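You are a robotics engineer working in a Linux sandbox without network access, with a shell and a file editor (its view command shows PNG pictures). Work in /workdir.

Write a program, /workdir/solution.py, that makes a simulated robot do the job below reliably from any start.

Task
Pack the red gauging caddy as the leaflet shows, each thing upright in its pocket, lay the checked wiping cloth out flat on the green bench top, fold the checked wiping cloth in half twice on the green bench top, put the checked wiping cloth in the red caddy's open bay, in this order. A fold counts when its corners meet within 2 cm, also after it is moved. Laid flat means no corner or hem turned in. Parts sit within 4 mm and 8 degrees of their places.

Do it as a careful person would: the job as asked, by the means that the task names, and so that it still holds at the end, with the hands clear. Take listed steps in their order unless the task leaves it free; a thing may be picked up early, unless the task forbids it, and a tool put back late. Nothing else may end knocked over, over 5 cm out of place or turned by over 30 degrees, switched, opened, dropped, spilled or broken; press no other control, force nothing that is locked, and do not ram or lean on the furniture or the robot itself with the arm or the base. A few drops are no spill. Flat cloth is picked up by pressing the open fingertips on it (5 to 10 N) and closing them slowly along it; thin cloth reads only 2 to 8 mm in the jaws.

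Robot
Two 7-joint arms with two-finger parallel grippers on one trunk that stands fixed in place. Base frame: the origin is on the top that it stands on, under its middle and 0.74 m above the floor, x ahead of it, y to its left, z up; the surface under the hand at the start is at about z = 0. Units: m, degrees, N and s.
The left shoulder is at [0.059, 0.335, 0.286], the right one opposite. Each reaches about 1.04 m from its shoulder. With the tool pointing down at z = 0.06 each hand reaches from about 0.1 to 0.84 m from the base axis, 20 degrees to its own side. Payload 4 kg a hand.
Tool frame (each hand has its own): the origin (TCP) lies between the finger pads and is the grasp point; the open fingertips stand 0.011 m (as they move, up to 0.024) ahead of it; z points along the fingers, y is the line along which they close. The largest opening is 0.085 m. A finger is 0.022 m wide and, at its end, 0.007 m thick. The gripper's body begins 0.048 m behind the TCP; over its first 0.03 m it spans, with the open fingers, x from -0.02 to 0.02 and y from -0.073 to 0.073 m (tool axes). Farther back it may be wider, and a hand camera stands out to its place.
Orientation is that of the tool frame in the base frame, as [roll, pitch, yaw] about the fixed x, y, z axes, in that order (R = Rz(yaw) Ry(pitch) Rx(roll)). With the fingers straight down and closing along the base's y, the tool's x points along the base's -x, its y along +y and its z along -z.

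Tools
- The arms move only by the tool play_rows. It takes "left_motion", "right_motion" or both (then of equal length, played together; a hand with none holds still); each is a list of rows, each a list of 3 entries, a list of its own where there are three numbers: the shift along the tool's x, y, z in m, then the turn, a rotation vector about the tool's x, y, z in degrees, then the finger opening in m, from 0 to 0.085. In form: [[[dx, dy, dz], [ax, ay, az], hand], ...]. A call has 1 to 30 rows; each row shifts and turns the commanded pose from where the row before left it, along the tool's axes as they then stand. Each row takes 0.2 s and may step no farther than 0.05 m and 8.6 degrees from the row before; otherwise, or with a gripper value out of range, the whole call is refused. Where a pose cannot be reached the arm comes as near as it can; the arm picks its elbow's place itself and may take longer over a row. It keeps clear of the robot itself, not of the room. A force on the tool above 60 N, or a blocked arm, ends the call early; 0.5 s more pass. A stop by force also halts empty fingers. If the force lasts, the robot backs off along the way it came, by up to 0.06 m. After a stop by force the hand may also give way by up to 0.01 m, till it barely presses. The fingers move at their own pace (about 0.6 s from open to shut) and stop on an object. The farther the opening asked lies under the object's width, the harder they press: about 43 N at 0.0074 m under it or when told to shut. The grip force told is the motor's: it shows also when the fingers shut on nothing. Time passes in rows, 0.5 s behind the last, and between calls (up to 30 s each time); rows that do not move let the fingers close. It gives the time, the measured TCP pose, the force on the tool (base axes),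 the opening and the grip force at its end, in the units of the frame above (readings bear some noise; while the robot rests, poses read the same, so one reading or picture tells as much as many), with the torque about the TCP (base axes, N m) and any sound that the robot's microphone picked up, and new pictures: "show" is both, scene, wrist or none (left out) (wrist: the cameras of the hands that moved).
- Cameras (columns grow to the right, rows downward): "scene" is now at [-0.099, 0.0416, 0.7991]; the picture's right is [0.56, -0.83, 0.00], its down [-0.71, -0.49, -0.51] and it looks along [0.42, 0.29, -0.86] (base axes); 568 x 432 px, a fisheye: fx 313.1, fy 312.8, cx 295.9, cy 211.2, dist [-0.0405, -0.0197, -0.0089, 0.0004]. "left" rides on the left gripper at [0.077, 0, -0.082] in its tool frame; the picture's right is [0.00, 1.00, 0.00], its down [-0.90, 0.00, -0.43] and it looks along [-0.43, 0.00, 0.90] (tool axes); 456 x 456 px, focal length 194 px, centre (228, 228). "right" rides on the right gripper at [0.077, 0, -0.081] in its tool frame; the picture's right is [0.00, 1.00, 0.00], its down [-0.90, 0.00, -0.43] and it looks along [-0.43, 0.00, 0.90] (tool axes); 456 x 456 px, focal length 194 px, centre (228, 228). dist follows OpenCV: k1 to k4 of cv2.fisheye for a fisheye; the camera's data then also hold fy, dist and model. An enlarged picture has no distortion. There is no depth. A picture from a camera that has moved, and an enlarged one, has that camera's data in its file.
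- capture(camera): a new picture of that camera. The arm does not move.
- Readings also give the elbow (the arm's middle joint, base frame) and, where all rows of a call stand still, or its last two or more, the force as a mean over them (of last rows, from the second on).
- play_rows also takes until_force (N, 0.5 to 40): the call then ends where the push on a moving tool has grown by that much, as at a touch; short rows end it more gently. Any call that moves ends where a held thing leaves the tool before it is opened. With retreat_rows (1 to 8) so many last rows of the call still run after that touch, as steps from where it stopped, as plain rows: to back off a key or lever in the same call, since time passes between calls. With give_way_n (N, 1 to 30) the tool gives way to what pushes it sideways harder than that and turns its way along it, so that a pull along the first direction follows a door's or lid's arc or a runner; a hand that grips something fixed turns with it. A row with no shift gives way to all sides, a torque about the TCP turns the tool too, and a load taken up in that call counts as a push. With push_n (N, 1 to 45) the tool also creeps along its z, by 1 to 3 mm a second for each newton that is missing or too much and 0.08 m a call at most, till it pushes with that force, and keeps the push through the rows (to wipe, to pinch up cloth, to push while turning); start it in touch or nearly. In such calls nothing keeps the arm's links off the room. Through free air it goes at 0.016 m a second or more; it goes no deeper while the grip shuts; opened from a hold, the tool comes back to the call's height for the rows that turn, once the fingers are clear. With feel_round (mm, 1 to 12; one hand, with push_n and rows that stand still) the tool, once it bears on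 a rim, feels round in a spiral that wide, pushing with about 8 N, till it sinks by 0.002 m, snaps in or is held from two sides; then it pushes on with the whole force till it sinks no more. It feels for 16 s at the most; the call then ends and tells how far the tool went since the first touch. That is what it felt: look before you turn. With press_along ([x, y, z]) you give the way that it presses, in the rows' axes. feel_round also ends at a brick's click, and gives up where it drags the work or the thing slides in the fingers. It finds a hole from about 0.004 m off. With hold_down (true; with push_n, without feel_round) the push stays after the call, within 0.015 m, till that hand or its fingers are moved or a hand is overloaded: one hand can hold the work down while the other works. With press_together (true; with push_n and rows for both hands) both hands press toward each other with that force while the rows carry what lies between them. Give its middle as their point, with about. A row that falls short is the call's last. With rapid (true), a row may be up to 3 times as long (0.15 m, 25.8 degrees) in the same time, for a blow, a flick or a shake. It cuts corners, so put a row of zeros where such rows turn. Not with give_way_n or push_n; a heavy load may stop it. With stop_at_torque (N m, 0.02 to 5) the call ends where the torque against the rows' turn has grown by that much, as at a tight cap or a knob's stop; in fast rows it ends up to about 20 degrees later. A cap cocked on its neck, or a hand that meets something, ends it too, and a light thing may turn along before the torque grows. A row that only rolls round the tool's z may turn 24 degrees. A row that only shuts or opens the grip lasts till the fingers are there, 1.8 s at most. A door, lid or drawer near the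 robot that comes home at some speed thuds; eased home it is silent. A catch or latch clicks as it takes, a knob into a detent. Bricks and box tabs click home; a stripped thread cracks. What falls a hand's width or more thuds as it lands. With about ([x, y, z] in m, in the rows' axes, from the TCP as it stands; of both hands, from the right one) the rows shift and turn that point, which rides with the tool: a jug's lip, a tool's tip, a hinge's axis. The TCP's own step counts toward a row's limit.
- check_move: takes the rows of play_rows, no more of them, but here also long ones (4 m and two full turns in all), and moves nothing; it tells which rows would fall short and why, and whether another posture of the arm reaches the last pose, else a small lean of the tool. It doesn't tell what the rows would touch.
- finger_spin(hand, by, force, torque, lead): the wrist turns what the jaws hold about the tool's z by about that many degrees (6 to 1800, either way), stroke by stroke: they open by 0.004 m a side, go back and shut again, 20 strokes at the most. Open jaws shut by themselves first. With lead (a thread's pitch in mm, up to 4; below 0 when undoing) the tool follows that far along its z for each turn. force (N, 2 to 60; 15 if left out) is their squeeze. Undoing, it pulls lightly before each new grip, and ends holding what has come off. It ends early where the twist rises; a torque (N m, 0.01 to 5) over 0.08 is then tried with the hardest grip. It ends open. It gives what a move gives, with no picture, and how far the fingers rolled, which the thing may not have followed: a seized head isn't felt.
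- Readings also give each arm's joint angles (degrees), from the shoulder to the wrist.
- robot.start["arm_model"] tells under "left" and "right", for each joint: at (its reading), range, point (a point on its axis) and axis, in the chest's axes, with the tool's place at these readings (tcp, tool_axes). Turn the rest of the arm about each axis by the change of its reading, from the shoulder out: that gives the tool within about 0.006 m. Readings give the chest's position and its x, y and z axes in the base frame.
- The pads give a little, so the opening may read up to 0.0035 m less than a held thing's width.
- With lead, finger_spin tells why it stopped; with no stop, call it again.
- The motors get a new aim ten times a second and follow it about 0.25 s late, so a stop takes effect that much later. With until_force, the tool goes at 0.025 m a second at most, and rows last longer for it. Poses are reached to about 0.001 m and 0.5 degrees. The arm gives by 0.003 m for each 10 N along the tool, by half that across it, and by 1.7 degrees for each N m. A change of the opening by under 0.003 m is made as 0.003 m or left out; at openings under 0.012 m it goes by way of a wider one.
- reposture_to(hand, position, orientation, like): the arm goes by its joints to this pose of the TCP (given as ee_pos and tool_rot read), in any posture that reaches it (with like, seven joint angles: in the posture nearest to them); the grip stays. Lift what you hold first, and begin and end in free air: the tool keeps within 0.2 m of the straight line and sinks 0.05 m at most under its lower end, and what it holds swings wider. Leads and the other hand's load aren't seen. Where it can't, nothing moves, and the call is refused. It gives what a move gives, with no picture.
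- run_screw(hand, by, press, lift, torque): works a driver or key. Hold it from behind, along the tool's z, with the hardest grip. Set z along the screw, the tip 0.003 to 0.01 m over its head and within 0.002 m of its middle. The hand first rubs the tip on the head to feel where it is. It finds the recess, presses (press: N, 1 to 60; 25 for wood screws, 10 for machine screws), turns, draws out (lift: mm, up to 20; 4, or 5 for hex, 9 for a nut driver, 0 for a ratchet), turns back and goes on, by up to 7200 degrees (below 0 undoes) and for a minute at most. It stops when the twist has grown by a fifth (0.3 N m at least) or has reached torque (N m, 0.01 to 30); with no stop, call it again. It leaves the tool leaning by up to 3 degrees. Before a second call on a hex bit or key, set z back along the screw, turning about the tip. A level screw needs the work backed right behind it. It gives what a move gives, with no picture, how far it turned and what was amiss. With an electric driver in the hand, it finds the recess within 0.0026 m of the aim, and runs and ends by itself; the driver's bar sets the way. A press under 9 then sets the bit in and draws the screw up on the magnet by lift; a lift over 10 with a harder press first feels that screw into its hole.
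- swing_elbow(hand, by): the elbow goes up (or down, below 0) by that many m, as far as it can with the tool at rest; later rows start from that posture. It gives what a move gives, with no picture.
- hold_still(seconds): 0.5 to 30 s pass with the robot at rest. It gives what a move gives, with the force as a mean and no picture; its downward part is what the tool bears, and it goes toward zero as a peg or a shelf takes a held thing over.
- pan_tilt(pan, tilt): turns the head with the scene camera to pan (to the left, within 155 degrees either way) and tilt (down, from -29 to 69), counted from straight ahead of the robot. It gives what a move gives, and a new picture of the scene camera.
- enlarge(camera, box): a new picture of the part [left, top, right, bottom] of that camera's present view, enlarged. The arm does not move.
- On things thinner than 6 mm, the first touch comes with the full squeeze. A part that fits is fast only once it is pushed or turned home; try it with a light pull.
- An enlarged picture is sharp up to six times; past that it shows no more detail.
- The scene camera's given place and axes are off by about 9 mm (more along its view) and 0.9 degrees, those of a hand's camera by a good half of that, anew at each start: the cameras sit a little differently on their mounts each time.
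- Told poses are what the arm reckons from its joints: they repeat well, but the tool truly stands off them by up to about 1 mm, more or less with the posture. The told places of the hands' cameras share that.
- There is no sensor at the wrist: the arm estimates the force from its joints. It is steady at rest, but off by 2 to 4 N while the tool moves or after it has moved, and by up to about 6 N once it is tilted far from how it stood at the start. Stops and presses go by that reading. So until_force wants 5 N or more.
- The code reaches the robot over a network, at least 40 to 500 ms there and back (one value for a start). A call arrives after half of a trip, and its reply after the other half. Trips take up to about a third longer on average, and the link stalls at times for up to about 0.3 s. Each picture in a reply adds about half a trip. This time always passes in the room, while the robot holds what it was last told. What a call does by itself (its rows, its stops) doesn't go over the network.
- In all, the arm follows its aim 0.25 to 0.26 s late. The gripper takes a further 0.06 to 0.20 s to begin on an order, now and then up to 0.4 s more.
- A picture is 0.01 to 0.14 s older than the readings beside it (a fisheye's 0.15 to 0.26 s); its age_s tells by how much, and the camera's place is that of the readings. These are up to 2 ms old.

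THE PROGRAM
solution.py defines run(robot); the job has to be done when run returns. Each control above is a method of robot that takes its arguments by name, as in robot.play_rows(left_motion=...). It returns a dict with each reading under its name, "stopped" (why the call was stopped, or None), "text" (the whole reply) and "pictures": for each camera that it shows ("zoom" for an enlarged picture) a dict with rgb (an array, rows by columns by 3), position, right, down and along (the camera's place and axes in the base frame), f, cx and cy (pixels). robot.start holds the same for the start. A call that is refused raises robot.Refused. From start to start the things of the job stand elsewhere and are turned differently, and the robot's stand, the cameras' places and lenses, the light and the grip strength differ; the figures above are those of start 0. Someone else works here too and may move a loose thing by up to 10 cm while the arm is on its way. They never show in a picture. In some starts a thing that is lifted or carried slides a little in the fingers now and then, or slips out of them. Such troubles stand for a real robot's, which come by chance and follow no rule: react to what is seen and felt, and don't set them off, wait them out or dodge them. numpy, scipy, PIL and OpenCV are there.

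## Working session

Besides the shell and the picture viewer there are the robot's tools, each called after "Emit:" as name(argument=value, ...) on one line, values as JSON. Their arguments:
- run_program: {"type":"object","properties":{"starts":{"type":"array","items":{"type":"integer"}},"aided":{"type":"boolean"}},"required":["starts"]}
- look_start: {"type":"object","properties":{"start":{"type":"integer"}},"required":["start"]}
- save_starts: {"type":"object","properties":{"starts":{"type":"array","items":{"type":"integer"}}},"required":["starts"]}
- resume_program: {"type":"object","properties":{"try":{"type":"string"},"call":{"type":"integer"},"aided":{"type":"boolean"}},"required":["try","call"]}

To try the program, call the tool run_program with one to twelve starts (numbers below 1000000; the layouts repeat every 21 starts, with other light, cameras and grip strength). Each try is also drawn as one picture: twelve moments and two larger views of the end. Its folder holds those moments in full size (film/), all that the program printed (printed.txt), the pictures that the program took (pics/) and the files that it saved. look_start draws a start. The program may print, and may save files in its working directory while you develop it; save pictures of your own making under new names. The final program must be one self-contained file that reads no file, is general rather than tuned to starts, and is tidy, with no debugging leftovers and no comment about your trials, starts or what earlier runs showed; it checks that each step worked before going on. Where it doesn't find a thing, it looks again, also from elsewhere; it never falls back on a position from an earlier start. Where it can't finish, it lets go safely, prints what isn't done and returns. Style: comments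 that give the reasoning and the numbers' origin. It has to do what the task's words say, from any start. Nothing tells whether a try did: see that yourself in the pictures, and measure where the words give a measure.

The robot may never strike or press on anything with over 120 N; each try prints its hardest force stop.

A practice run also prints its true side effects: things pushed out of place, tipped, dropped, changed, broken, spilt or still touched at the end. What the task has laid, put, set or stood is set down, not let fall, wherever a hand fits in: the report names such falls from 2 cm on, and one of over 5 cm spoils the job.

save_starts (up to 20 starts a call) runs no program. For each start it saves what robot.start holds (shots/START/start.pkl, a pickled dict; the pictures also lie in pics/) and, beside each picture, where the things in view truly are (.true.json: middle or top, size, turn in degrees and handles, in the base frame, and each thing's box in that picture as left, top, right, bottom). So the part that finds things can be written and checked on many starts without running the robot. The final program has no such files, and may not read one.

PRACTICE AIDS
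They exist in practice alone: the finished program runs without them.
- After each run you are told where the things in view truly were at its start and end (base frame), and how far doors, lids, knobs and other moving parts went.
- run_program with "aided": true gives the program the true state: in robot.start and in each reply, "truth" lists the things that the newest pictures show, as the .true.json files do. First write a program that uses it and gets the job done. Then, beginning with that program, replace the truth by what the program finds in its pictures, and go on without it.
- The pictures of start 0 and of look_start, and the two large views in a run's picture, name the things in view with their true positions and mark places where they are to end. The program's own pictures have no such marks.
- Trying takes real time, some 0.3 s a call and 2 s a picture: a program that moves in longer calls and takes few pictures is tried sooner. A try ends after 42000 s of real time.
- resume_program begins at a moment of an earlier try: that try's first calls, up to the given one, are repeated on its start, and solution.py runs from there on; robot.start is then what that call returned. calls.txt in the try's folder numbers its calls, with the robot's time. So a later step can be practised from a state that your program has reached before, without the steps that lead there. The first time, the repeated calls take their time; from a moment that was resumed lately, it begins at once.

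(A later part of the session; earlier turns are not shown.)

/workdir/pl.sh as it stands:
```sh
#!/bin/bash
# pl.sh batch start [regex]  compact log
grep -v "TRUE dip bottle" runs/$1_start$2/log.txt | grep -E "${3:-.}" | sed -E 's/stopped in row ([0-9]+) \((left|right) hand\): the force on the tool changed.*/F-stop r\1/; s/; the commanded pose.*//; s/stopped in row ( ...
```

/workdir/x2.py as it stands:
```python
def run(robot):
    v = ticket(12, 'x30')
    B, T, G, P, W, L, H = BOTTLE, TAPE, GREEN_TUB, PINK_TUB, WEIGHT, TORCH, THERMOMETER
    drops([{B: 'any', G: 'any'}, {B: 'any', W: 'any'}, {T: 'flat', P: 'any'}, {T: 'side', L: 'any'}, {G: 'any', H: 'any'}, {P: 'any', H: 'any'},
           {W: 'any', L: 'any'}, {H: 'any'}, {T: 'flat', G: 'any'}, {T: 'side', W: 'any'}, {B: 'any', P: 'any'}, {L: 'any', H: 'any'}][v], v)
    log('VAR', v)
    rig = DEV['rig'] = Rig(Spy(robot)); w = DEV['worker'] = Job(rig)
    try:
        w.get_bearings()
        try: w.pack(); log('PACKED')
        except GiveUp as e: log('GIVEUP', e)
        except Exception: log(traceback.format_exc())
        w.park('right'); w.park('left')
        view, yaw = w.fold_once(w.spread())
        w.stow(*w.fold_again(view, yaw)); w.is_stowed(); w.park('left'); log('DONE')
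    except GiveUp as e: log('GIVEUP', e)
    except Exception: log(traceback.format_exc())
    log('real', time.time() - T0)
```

```bash
cd /workdir && grep -A16 Traceback runs/030_start96/log.txt | cut -c1-170; grep -A22 Traceback runs/030_start99/log.txt | cut -c1-170; W=160 ./pl.sh 030 99 | sed -n '/DROPPED/,/Traceback/p'; grep -h "TRUE dip bottle\|bottle tilt" runs/030_start99/log.txt | awk '{print $1,$5,$6}' | uniq -f1 | head -30 | tr '\n' ';'
```

```text
204.7 Traceback (most recent call last):
  File "solution.py", line 2393, in run
    try: w.pack(); log('PACKED')
         ~~~~~~^^
  File "solution.py", line 1616, in pack
    self.pack_step(step)
    ~~~~~~~~~~~~~~^^^^^^
  File "solution.py", line 1590, in pack_step
    if not (fallen and self.stand_up(fallen[0], failed_fallen)):
                       ~~~~~~~~~~~~~^^^^^^^^^^^^^^^^^^^^^^^^^^
  File "solution.py", line 2210, in g
    before = ' '.join(s for s in map(show, a) if s != '_'); r = f(*a, **k); log(name, before, '->', show(r)); return r
                                                                ~^^^^^^^^^
  File "solution.py", line 1579, in stand_up
    self.park(grip.hand)
    ~~~~~~~~~^^^^^^^^^^^
  File "solution.py", line 1014, in park
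261.5 Traceback (most recent call last):
  File "solution.py", line 2393, in run
    try: w.pack(); log('PACKED')
         ~~~~~~^^
  File "solution.py", line 1616, in pack
    self.pack_step(step)
    ~~~~~~~~~~~~~~^^^^^^
  File "solution.py", line 1590, in pack_step
    if not (fallen and self.stand_up(fallen[0], failed_fallen)):
                       ~~~~~~~~~~~~~^^^^^^^^^^^^^^^^^^^^^^^^^^
  File "solution.py", line 2210, in g
    before = ' '.join(s for s in map(show, a) if s != '_'); r = f(*a, **k); log(name, before, '->', show(r)); return r
                                                                ~^^^^^^^^^
  File "solution.py", line 1574, in stand_up
    self.set_down(thing, grip, goal)
    ~~~~~~~~~~~~~^^^^^^^^^^^^^^^^^^^
  File "solution.py", line 2280, in g
    r = f(*a, **k); post(r, *a, **k); return r
  File "solution.py", line 1471, in set_down
    self.carry(thing, grip, goal)
    ~~~~~~~~~~^^^^^^^^^^^^^^^^^^^
  File "solution.py", line 1412, in carry
    if not rig.move(hand, way, step=0.04):
 86.3 DROPPED dip bottle any top toward -176 185.4,-125.8,68.2
 88.0 TRUE bottle tilt 90 183.0,-37.0,23.0
 89.8 TRUE bottle tilt 90 183.0,-37.0,23.0
 89.8 SHORT left -0.5,0.9,-11.3 [53.6, 25.5, -34.6, 72.0, 14.2, 86.4, -11.6]
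 89.8 set_down 152.1,-138.8,63.8 heading 105 lean 0 [ 54. 26. -35. 72. 14. 86. -12.]
 93.2 TRUE bottle tilt 90 183.0,-37.0,23.0
 99.1 TRUE bottle tilt 90 183.0,-37.0,23.0
 99.1 SHORT left 174.3,-637.9,-11.6 [74.2, 45.6, 97.9, 74.9, -47.6, 105.8, 42.0]
100.1 TRUE bottle tilt 90 183.0,-37.0,23.0
100.1 SHORT left 0.0,-0.1,-11.7 [74.2, 45.7, 97.9, 74.9, -47.6, 105.8, 42.0]
107.0 TRUE bottle tilt 90 183.0,-37.0,23.0
107.0 untwist left [ 74. 46. 98. 75. -48. 106. 42.] > [-61. 19. 0. 73. -0. 88. 0.] True
108.3 TRUE bottle tilt 90 183.0,-37.0,23.0
108.3 TRUE bottle tilt 90 183.0,-37.0,23.0
108.3 TRUE bottle tilt 90 183.0,-37.0,23.0
108.3 TRUE bottle tilt 90 183.0,-37.0,23.0
108.3 TRUE bottle tilt 90 183.0,-37.0,23.0
108.3 TRUE bottle tilt 90 183.0,-37.0,23.0
108.3 TRUE bottle tilt 90 183.0,-37.0,23.0
108.3 TRUE bottle tilt 90 183.0,-37.0,23.0
108.3 TRUE bottle tilt 90 183.0,-37.0,23.0
108.3 TRUE bottle tilt 90 183.0,-37.0,23.0
108.3 TRUE bottle tilt 90 183.0,-37.0,23.0
125.6 TRUE bottle tilt 90 183.0,-37.0,23.0
126.7 TRUE bottle tilt 90 183.0,-37.0,23.0
126.7 TRUE bottle tilt 90 183.0,-37.0,23.0
126.7 TRUE bottle tilt 90 183.0,-37.0,23.0
126.7 strays #66 tle/F0 0.883 y-178 | bottle 0.488 y0
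129.8 TRUE bottle tilt 90 183.0,-37.0,23.0
129.8 TRUE bottle tilt 90 183.0,-37.0,23.0
129.8 TRUE bottle tilt 90 183.0,-37.0,23.0
129.8 strays #69 tle/F0 0.888 y-176 | bottle 0.391 y0
129.8 examine dip bottle 182.3,-37.2,0.0 True dip bottle/F0 (179.0,-36.4,0.0 y184.0) err 0.7,0.9,0.0 tilt 90 yaw -87.0
129.8 survey [('te tub', '2.0,-0.4'), ('bottle', '1.6,-0.8'), ('p tape', '2.4,-0.7'), ('weight', '2.5,0.3'), (' torch', '2.2,-0.4'), ('ometer', '2.3,-0.0'), ('t
139.2 TRUE bottle tilt 90 183.0,-37.0,23.0
140.9 TRUE bottle tilt 90 183.0,-37.0,23.0
140.9 plan 0 [] -> [<dip bottle 145.6,282.2> G(left tip42 sl7 tilt-28 150>180 m12.7)]
145.8 TRUE bottle tilt 90 183.0,-37.0,23.0
145.8 TRUE bottle tilt 90 183.0,-37.0,23.0
145.8 TRUE bottle tilt 90 183.0,-37.0,23.0
145.8 confirm True err before 1.6,-0.8 after 1.1,-0.5
145.8 plan 0 [G(left tip42 sl7 tilt-28 150>180 m12.7)] -> [<dip bottle 145.1,282.5> G(left tip42 sl7 tilt-40 150>180 m11.5)]
149.0 TRUE bottle tilt 90 183.0,-37.0,23.0
149.0 TRUE bottle tilt 90 183.0,-37.0,23.0
149.0 TRUE bottle tilt 90 183.0,-37.0,23.0
149.0 confirm True err before 1.1,-0.5 after 2.9,-1.7
151.7 TRUE bottle tilt 90 183.0,-37.0,23.0
155.0 TRUE bottle tilt 90 183.0,-37.0,23.0
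156.7 TRUE bottle tilt 90 183.0,-37.0,23.0
158.6 TRUE bottle tilt 90 183.0,-37.0,23.0
158.6 take <dip bottle 146.9,281.3> G(left tip42 sl7 tilt-40 150>180 m11.5) -> True
161.9 TRUE bottle tilt 90 183.0,-37.0,23.0
161.9 TRUE bottle tilt 90 183.0,-37.0,23.0
161.9 TRUE bottle tilt 90 183.0,-37.0,23.0
161.9 locate_caddy (268.8,374.7,0.0 y405.3) 0 0.015 -> [(269.4,374.6,0.0 y405.3) 0.5318]
161.9 held w 45.2 aim 419.5,328.7,73.7
164.2 TRUE bottle tilt 90 183.0,-37.0,23.0
167.2 TRUE bottle tilt 90 183.0,-37.0,23.0
167.2 #89 left 421.0,328.8,74.2 w 45.2 F [ 1. -0.4 1.5] F-stop r3
167.2 put_in G(left tip42 sl7 tilt-40 150>180 m11.5) 0 -> True
168.7 TRUE bottle tilt 90 183.0,-37.0,23.0
170.6 TRUE bottle tilt 90 183.0,-37.0,23.0
170.6 TRUE bottle tilt 90 183.0,-37.0,23.0
170.6 TRUE bottle tilt 90 183.0,-37.0,23.0
170.6 is_seated left 0 -> True
170.6 plan 1 [] -> [None None]
175.8 TRUE bottle tilt 90 183.0,-37.0,23.0
175.8 TRUE bottle tilt 90 183.0,-37.0,23.0
183.2 TRUE bottle tilt 90 183.0,-37.0,23.0
184.7 TRUE bottle tilt 90 183.0,-37.0,23.0
187.3 TRUE bottle tilt 90 183.0,-37.0,23.0
189.7 TRUE bottle tilt 90 184.0,-36.0,23.0
191.7 TRUE bottle tilt 89 182.0,-37.0,132.0
191.7 take <dip bottle 179.0,-36.4> G(left tip9 sl8 tilt0 184>0 m13.7) -> True
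192.6 TRUE bottle tilt 89 182.0,-37.0,131.0
196.9 TRUE bottle tilt 89 196.0,-181.0,131.0
202.3 TRUE bottle tilt 89 197.0,-180.0,23.0
202.3 #104 left 199.8,-176.1,32.3 w 45.2 F [ 0. 0.6 -0.5] F-stop r6
203.8 TRUE bottle tilt 90 197.0,-180.0,23.0
206.1 TRUE bottle tilt 90 197.0,-180.0,23.0
206.1 set_down 199.0,-176.4,30.6 heading 60 lean 0 [ 44. 50. -62. 79. 44. 77. 13.]
213.8 TRUE bottle tilt 90 197.0,-180.0,23.0
215.7 TRUE bottle tilt 90 197.0,-180.0,23.0
223.5 TRUE bottle tilt 90 197.0,-180.0,23.0
225.2 TRUE bottle tilt 90 197.0,-180.0,23.0
225.2 TRUE bottle tilt 90 197.0,-180.0,23.0
225.2 TRUE bottle tilt 90 197.0,-180.0,23.0
225.2 strays #112 tle/F0 0.812 y60 | bottle 0.459 y0
229.4 TRUE bottle tilt 90 197.0,-180.0,23.0
229.4 TRUE bottle tilt 90 197.0,-180.0,23.0
229.4 TRUE bottle tilt 90 197.0,-180.0,23.0
229.4 strays #115 tle/F0 0.897 y62 | bottle 0.367 y0
229.4 examine dip bottle 199.0,-176.4,0.0 True dip bottle/F0 (200.6,-176.0,0.0 y62.0) err 1.4,-0.2,0.0 tilt 90 yaw 150.0
229.4 stand_up <dip bottle 179.0,-36.4> [] -> True
229.4 plan 1 [] -> [None None]
238.4 TRUE bottle tilt 90 197.0,-180.0,23.0
240.3 TRUE bottle tilt 90 197.0,-180.0,23.0
240.3 TRUE bottle tilt 90 197.0,-180.0,23.0
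240.3 check ["row 18, 19 (row 18: the arm would meet the robot's body; short by 0.14 m and 20.0 degrees; another posture o
240.3 check ["row 18, 19, 20 (row 18: the arm would meet the robot's body; short by 0.085 m and 12.0 degrees; another post
249.3 TRUE bottle tilt 90 197.0,-180.0,23.0
250.8 TRUE bottle tilt 90 197.0,-180.0,23.0
253.3 TRUE bottle tilt 90 197.0,-180.0,23.0
255.9 TRUE bottle tilt 90 197.0,-180.0,23.0
257.9 TRUE bottle tilt 90 198.0,-180.0,23.0
260.6 TRUE bottle tilt 89 196.0,-182.0,133.0
260.6 take <dip bottle 200.6,-176.0> G(left tip9 sl8 tilt40 62>0 m31.0) -> True
261.5 TRUE bottle tilt 89 196.0,-182.0,160.0
261.5 Traceback (most recent call last):
80.2 58 198.0,-124.0,59.0;82.1 90 183.0,-37.0,23.0;189.7 90 184.0,-36.0,23.0;191.7 89 182.0,-37.0,132.0;192.6 89 182.0,-37.0,131.0;196.9 89 196.0,-181.0,131.0;202.3 89 197.0,-180.0,23.0;203.8 90 197.0,-180.0,23.0;257.9 90 198.0,-180.0,23.0;260.6 89 196.0,-182.0,133.0;261.5 89 196.0,-182.0,160.0;269.3 41 440.0,602.0,303.0;271.6 46 281.0,730.0,339.0;275.7 45 -7229.0,4708.0,-60706.0;
```

```bash
cd /workdir; ls; wc -l src/*.py dev.py devc.py x2.py; cat src/p0*.py
```

```text
cl.sh
col.py
cv.py
dev.py
devc.py
e1.py
e10.py
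e11.py
e12.py
e13.py
e14.py
e15.py
e16.py
e17.py
e2.py
e3.py
e4.py
e5.py
e6.py
e7.py
e8.py
e9.py
fake.py
fake2.py
ik.py
kin.py
lg.sh
lib0.py
lib1.py
lib2.py
lib3.py
lib4.py
lib5.py
lib6.py
meas.py
mk.py
mk2.py
mm.py
mont.py
off.py
pf.py
pics
pl.sh
plan.py
prof.py
runs
shots
solution.py
spyl.py
src
src_029
start0
t1.py
t10.py
t11.py
t12.py
t13.py
t14.py
t2.py
t3.py
t4.py
t5.py
t6.py
t7.py
t8.py
t9.py
vt.py
x1.py
x2.py
   324 src/p0.py
   119 src/p1.py
   395 src/p2.py
   778 src/p3.py
   150 src/p4.py
   161 src/p5.py
   241 src/p6.py
    17 src/p9.py
    79 dev.py
   119 devc.py
    18 x2.py
  2401 total
"""Pack the gauging caddy, then spread, fold and stow the wiping cloth.

Lengths are in metres and angles in degrees, in the robot's base frame unless
said otherwise. Every place is found in the pictures; only the sizes of the
things and of the robot are built in.
"""
import itertools
from dataclasses import dataclass

import cv2
import numpy as np
from scipy import ndimage
from scipy.optimize import least_squares
from scipy.spatial.transform import Rotation


class GiveUp(Exception):
    """A step has failed and cannot be put right."""


# ---------------------------------------------------------------- geometry

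UP = np.array([0.0, 0.0, 1.0])
NO_LEAN = np.zeros(3)
HANDS = ("left", "right")
OTHER = {"left": "right", "right": "left"}
SHOULDER = {"left": np.array([0.059, 0.335, 0.286]),
            "right": np.array([0.059, -0.335, 0.286])}
# From the arm model: the wrist lies 0.31 behind the TCP, and the elbow's range
# keeps it 0.245 to 0.729 from the shoulder. Both ends are given a margin.
WRIST_TO_TCP = 0.31
WRIST_RANGE = (0.258, 0.703)
OPEN = 0.085


def length(v):
    return float(np.linalg.norm(v))


def unit(v):
    return np.asarray(v, float) / length(v)


def flat(v):
    """The point or vector, or several, with the height taken away."""
    return np.asarray(v, float)[..., :2] @ np.eye(2, 3)


def bearing(v):
    return float(np.degrees(np.arctan2(v[1], v[0])))


def towards(angle):
    """The level unit vector with that bearing."""
    return np.array([np.cos(np.radians(angle)), np.sin(np.radians(angle)), 0.0 * angle])


def wrap(angle):
    return (angle + 180) % 360 - 180


def left_of(v):
    return np.array([-v[1], v[0], 0.0])


def yawed(angle):
    """The rotation matrix about the upright axis."""
    return np.array([towards(angle), towards(angle + 90), UP]).T


def tilted(lean):
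    """The rotation that tips the upright axis along `lean`, by its length."""
    return Rotation.from_rotvec(left_of(lean), degrees=True).as_matrix()


def attitude(heading, lean=NO_LEAN):
    """The tool's rotation: fingers down, its camera on the side away from
    `heading`, and then its body tipped along the level vector `lean`."""
    return tilted(lean) @ yawed(heading) @ np.diag([-1.0, 1.0, -1.0])


def heading_and_lean(rot):
    """The inverse of attitude()."""
    body = -rot[:, 2]
    spread = length(body[:2])
    lean = flat(body) / max(spread, 1e-9) * np.degrees(np.arctan2(spread, body[2]))
    return bearing(-(tilted(-lean) @ rot)[:, 0]), lean


def wrist_turn(hand, point, heading):
    """How far the last joint stands from its stop, 0 to 360. It cannot pass
    the heading that points straight away from the arm's own base."""
    return (heading - bearing(point - SHOULDER[hand])) % 360


def wrist_distance(hand, point, rot):
    return length(point - rot[:, 2] * WRIST_TO_TCP - SHOULDER[hand])


def in_reach(hand, point, rot):
    return WRIST_RANGE[0] <= wrist_distance(hand, point, rot) <= WRIST_RANGE[1]


def lean_to_reach(hand, point):
    """The least lean, to or from the arm's base, that brings a TCP in reach."""
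    outward = unit(flat(point - SHOULDER[hand]))
    for angle in sorted(range(-60, 45), key=abs):
        rot = attitude(0, outward * angle)
        if in_reach(hand, point, rot):
            return outward * angle
    return NO_LEAN


def fingertip(opening):
    """How far the fingertips stand ahead of the TCP. They swing on links of
    0.057, from 0.011 when open to 0.024 when shut."""
    return 0.024 - 0.057 * (0.995 - np.sqrt(1 - (opening / 0.114 - 0.1) ** 2))


@dataclass
class Place:
    """Where something stands: its foot's middle and its turn."""
    at: np.ndarray
    yaw: float = 0.0

    def world(self, points):
        return np.asarray(points) @ yawed(self.yaw).T + self.at

    def local(self, points):
        return (np.asarray(points) - self.at) @ yawed(self.yaw)

    def moved(self, change):
        """This place shifted by change[:2] and turned by change[2], if given."""
        return Place(self.at + flat(change), self.yaw + sum(change[2:]))


# ---------------------------------------------------------------- pictures

class Picture:
    """A picture with its camera's place, corrected by the mount's error: a
    shift and a rotation vector (radians) in the axes of `carrier`."""

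    def __init__(self, data, carrier, error):
        self.data = data
        self.rgb = data["rgb"].astype(np.float32)
        self.carrier = carrier
        self.correct(error)

    def correct(self, error):
        data = self.data
        twist = Rotation.from_rotvec(self.carrier @ error[3:]).as_matrix()
        self.eye = np.array(data["position"]) + self.carrier @ error[:3]
        self.axes = np.array([data["right"], data["down"], data["along"]]) @ twist.T

    def pixel(self, points):
        """Column and row of points; whole numbers are the pixels' middles."""
        data = self.data
        seen = (points - self.eye) @ self.axes.T
        if data.get("model") == "fisheye":
            radius = np.maximum(np.hypot(seen[..., 0], seen[..., 1]), 1e-9)
            angle = np.arctan2(radius, seen[..., 2])
            bend = 1 + sum(k * angle ** (2 * i + 2) for i, k in enumerate(data["dist"]))
            # Beyond 1.1 rad the lens formula folds back into the picture.
            scale = np.where(angle < 1.1, angle * bend / radius, 1e6)
        else:
            scale = 1 / np.maximum(seen[..., 2], 1e-6)
        focal = [data["f"], data.get("fy", data["f"])]
        return seen[..., :2] * scale[..., None] * focal + [data["cx"] - 0.5, data["cy"] - 0.5]

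    def on_level(self, pixels, height):
        """Where the rays of pixels meet a level (for pictures without distortion)."""
        data = self.data
        slope = (pixels + 0.5 - [data["cx"], data["cy"]]) / data["f"]
        rays = slope @ self.axes[:2] + self.axes[2]
        return self.eye + rays * ((height - self.eye[2]) / rays[..., 2])[..., None]


def tones(rgb):
    """Lightness, warmth and greenness, as logarithms: exposure and colour cast
    then only add a constant to each."""
    red, green, blue = np.moveaxis(np.log(rgb + 4), -1, 0)
    return np.stack([green, (red - blue) / 2, green - (red + blue) / 2], -1)


BENCH_WARM, BENCH_GREEN = -0.03, 0.14  # the bench top's tones next to white paper


class TopView:
    """A picture redrawn on a level plane, as a map with square cells. Taller
    things appear as the shadows that a lamp at the camera would cast."""

    def __init__(self, picture, centre, half, cell, height=0.0):
        self.eye, self.cell, self.height = picture.eye, cell, height
        self.origin = flat(centre) - [half, half, -height]
        size = int(2 * half / cell) + 1
        self.grid = self.points(np.dstack(np.meshgrid(np.arange(size), np.arange(size))))
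        source = picture.pixel(self.grid).astype(np.float32)
        limit = np.array(picture.rgb.shape[1::-1]) - 1
        self.seen = ((source >= 0) & (source <= limit)).all(-1)
        self.rgb = cv2.remap(picture.rgb, np.clip(source, -9, 9999), None, cv2.INTER_LINEAR)
        # The bench top serves as the grey card for exposure and colour cast.
        raw = tones(cv2.GaussianBlur(self.rgb, (0, 0), 0.8))
        sample = tones(cv2.blur(picture.rgb, (5, 5))[::4, ::4]).reshape(-1, 3)
        bench = ((sample[:, 0] > 4.0) & (abs(sample[:, 1] - BENCH_WARM) < 0.14)
                 & (abs(sample[:, 2] - 0.16) < 0.08))
        card = np.median(sample[bench], 0) if bench.sum() > 50 else [4.9, BENCH_WARM, BENCH_GREEN]
        self.light, self.warm, self.green = np.moveaxis(raw - card + [0, BENCH_WARM, BENCH_GREEN], -1, 0)

    def points(self, cells):
        cells = np.asarray(cells, float)
        return self.origin + self.cell * np.concatenate([cells, cells[..., :1] * 0], -1)

    def cells(self, points):
        """The cells that hide, or are hidden by, points at any height."""
        rays = points - self.eye
        stretch = (self.height - self.eye[2]) / np.minimum(rays[..., 2:], -1e-3)
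        return (self.eye + rays * stretch - self.origin)[..., :2] / self.cell

    def read(self, layer, points, outside=0.0):
        cells = self.cells(points)
        return ndimage.map_coordinates(np.asarray(layer, np.float32), [cells[..., 1], cells[..., 0]],
                                       order=1, cval=outside)

    def coloured(self, hue, span, strength):
        """Cells whose hue (0 orange, 90 green, 180 blue) is that, and strong enough."""
        off = wrap(np.degrees(np.arctan2(self.green, self.warm)) - hue)
        return self.seen & (abs(off) < span) & (np.hypot(self.green, self.warm) > strength)

    def bench(self):
        return (self.seen & (abs(self.green - BENCH_GREEN) < 0.075) & (abs(self.warm - BENCH_WARM) < 0.1)
                & (self.light > -0.9))

    def disc(self, diameter):
        size = 2 * max(1, round(diameter / self.cell / 2)) + 1
        return cv2.getStructuringElement(cv2.MORPH_ELLIPSE, (size, size))

    def opened(self, mask, diameter):
        """The mask without its parts narrower than that."""
        return cv2.morphologyEx(mask.astype(np.uint8), cv2.MORPH_OPEN, self.disc(diameter)) > 0

    def closed(self, mask, diameter):
        """The mask with its gaps narrower than that filled."""
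        return cv2.morphologyEx(mask.astype(np.uint8), cv2.MORPH_CLOSE, self.disc(diameter)) > 0

    def grown(self, mask, diameter):
        return cv2.dilate(mask.astype(np.uint8), self.disc(diameter)) > 0

    def silhouette(self, points):
        """The mask of the cells that a convex body covers."""
        mask = np.zeros(self.seen.shape, np.uint8)
        corners = np.clip(hull(self.cells(points)), -30000, 30000)
        return cv2.fillConvexPoly(mask, np.round(corners).astype(np.int32), 1) > 0

    def blobs(self, mask, least_area):
        """The outlines of a mask's connected parts, as cells, largest first."""
        found, _ = cv2.findContours(mask.astype(np.uint8), cv2.RETR_EXTERNAL, cv2.CHAIN_APPROX_SIMPLE)
        found = [c[:, 0].astype(np.float32) for c in found
                 if cv2.contourArea(c) * self.cell ** 2 > least_area]
        return sorted(found, key=cv2.contourArea, reverse=True)


def hull(cells):
    return cv2.convexHull(np.asarray(cells, np.float32))[:, 0]


def overlap(one, other):
    """The shared area of two convex outlines over the area that either covers."""
    shared, _ = cv2.intersectConvexConvex(one, other)
    return shared / max(cv2.contourArea(one) + cv2.contourArea(other) - shared, 1e-9)


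COMPASS = np.array([towards(a)[:2] for a in range(0, 360, 10)]).T


def fit_outline(view, blob, points, start, turns, tolerance):
    """Shift (and turn) a convex body until its silhouette reaches as far as the
    blob in every direction. Directions that are off by more than the tolerance
    count little, so a part may be hidden. Gives the place and the overlap."""
    reach = (blob @ COMPASS).max(0) + 0.5

    def outline(change):
        return view.cells(start.moved(change).world(points))

    def misfit(change):
        return ((outline(change) @ COMPASS).max(0) - reach) * view.cell

    steps = np.array([0.0002, 0.0002, 0.2][:2 + turns])
    change = np.zeros(len(steps))
    for softness in (8, 4, 2, 1, 1, 1):
        error = misfit(change)
        slopes = np.array([misfit(change + step) - error for step in np.diag(steps)]).T
        weight = 1 / np.hypot(1, error / (tolerance * softness))
        change = change - steps * np.linalg.lstsq(slopes * weight[:, None], error * weight, rcond=1e-3)[0]
    return start.moved(change), overlap(hull(outline(change)), hull(blob))


def climb(score, place, step, least):
    """The nearest best place, by steps that halve whenever none of them helps."""
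    best = score(place)
    while step >= least:
        tries = [place.moved(np.multiply(way, [step, step, step * 400]))
                 for way in itertools.product((-1, 0, 1), repeat=3) if any(way)]
        scores = [score(other) for other in tries]
        if max(scores) > best:
            best, place = max(scores), tries[int(np.argmax(scores))]
        else:
            step /= 2
    return place, best


def fit_marks(view, marks, starts):
    """The place where a thing's marks (pairs of a mask and of points that should
    lie in it) fit best, and the share that do. Blurred masks draw it near first."""
    fits = [(place, 0.0) for place in starts]
    for blur, keep in ((0.015, 6), (0.007, 3), (0.003, 1)):
        layers = [(cv2.GaussianBlur(mask.astype(np.float32), (0, 0), blur / view.cell), points)
                  for mask, points in marks]

        def score(place):
            return np.mean([view.read(layer, place.world(points)).mean() for layer, points in layers])

        places = sorted((place for place, _ in fits), key=score, reverse=True)[:keep]
        fits = [climb(score, place, blur, blur / 4) for place in places]
    return fits[0] if fits else (None, 0.0)
```

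```bash
cd /workdir; cat src/p1*.py
```

```text
# ---------------------------------------------------------------- moving and looking

# The robot stops with these words also when cloth that clung to an open finger drops off.
LEFT_THE_TOOL = "left the tool"


class Rig:
    """The robot, driven by poses in the base frame. A way is a list of stations:
    the TCP's place, the tool's rotation and the opening (None: as before)."""

    def __init__(self, robot):
        self.robot = robot
        self.last = robot.start
        self.asked = {hand: OPEN for hand in HANDS}
        self.mount = {camera: np.zeros(6) for camera in HANDS + ("scene",)}

    def pose(self, hand):
        rot = Rotation.from_euler("xyz", self.last[hand + "_tool_rot"], degrees=True)
        return np.array(self.last[hand + "_ee_pos"]), rot.as_matrix()

    def is_at(self, hand, point, within):
        return length(self.pose(hand)[0] - point) < within

    def width(self, hand):
        return self.last[hand + "_grip_width"]

    def rows(self, ways, step, turn):
        """Rows for one or both hands along their ways, in step with each other.
        The tool turns the way round that keeps the last joint off its stop."""
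        rows = {hand: [] for hand in ways}
        now = {hand: (*self.pose(hand), self.asked[hand]) for hand in ways}
        for stations in zip(*ways.values()):
            legs, count = {}, 1
            for hand, (goal, rot, opening) in zip(ways, stations):
                point, before, was = now[hand]
                now[hand] = (goal, before if rot is None else rot, was if opening is None else opening)
                (heading, lean), (new_heading, new_lean) = map(heading_and_lean, (before, now[hand][1]))
                swing = (wrist_turn(hand, goal, new_heading) - wrist_turn(hand, point, heading)
                         + wrap(bearing(goal - SHOULDER[hand]) - bearing(point - SHOULDER[hand])))
                legs[hand] = (goal - point, before, heading, swing, lean, new_lean - lean)
                angle = 1.03 * np.hypot(swing, length(new_lean - lean))
                count = max(count, int(np.ceil(max(length(goal - point) / step, angle / turn))))
            for hand, (shift, rot, heading, swing, lean, tip) in legs.items():
                for share in np.arange(1, count + 1) / count:
                    after = attitude(heading + swing * share, lean + tip * share)
                    rows[hand].append([(rot.T @ shift / count).tolist(),
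                                       Rotation.from_matrix(rot.T @ after).as_rotvec(degrees=True).tolist(),
                                       float(now[hand][2])])
                    rot = after
        return rows

    def play(self, rows, **options):
        """Play rows, 30 to a call. Gives the reason for an early stop, or None."""
        for first in range(0, len(next(iter(rows.values()))), 30):
            part = {hand + "_motion": rows[hand][first:first + 30] for hand in rows}
            self.last = self.robot.play_rows(**part, **options)
            for hand in rows:
                self.asked[hand] = part[hand + "_motion"][-1][2]
            if self.last["stopped"]:
                return self.last["stopped"]
        return None

    def move(self, hand, way, step=0.045, turn=8.3, **options):
        """A row may step 0.05 and turn 8.6 degrees; the defaults stay just under."""
        return self.play(self.rows({hand: way}, step, turn), **options)

    def jaws(self, hand, openings, **options):
        """Stand still and go through these openings, one to a row."""
        return self.play({hand: [[[0, 0, 0], [0, 0, 0], float(w)] for w in openings]}, **options)

    def rise(self, hand, height, opening=None):
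        """Go straight up to that height, unless the TCP is higher already."""
        point = self.pose(hand)[0]
        way = [(flat(point) + UP * max(height, point[2]), None, opening)]
        if LEFT_THE_TOOL in (self.move(hand, way) or ""):
            self.move(hand, way)

    def is_twisted(self, hand):
        """Rows let the elbow drift to one side, until a joint meets its stop."""
        return abs(self.last[hand + "_joint angles"][2]) > 40

    def untwist(self, hand, point, rot):
        """Go by the joints to a pose in free air, with the elbow straight over the
        line from shoulder to wrist. The two arms count their turns opposite ways."""
        sign = 1 if hand == "right" else -1
        swing = bearing(point - rot[:, 2] * WRIST_TO_TCP - SHOULDER[hand])
        roll = wrist_turn(hand, point, heading_and_lean(rot)[0]) - 180
        try:
            self.last = self.robot.reposture_to(
                hand=hand, position=point.tolist(), like=[sign * swing, 30, 0, 75, 0, 60, float(sign * roll)],
                orientation=Rotation.from_matrix(rot).as_euler("xyz", degrees=True).tolist())
        except self.robot.Refused:
            pass

    def can_follow(self, hand, way):
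        rows = self.rows({hand: way}, 1.0, 60)[hand]
        try:
            reply = self.robot.check_move(**{hand + "_motion": rows})
        except self.robot.Refused:
            return False
        return not reply.get(hand + " hand would fall short")

    def picture(self, camera, data):
        axes = np.array([data["right"], data["down"], data["along"]]).T
        return Picture(data, axes if camera == "scene" else self.pose(camera)[1], self.mount[camera])

    def look(self, camera):
        return self.picture(camera, self.robot.capture(camera=camera)["pictures"][camera])

    def look_closely(self, camera, wide, points):
        """An enlarged picture of the part of `wide` that shows these points."""
        pixels = wide.pixel(points)
        size = np.array(wide.rgb.shape[1::-1])
        half = int(np.clip(np.ptp(pixels, axis=0).max() / 2 + 6, 40, size.min() // 2))
        x, y = np.clip((pixels.min(0) + pixels.max(0)) / 2, half, size - half).astype(int).tolist()
        reply = self.robot.enlarge(camera=camera, box=[x - half, y - half, x + half, y + half])
        return self.picture(camera, reply["pictures"]["zoom"])
```

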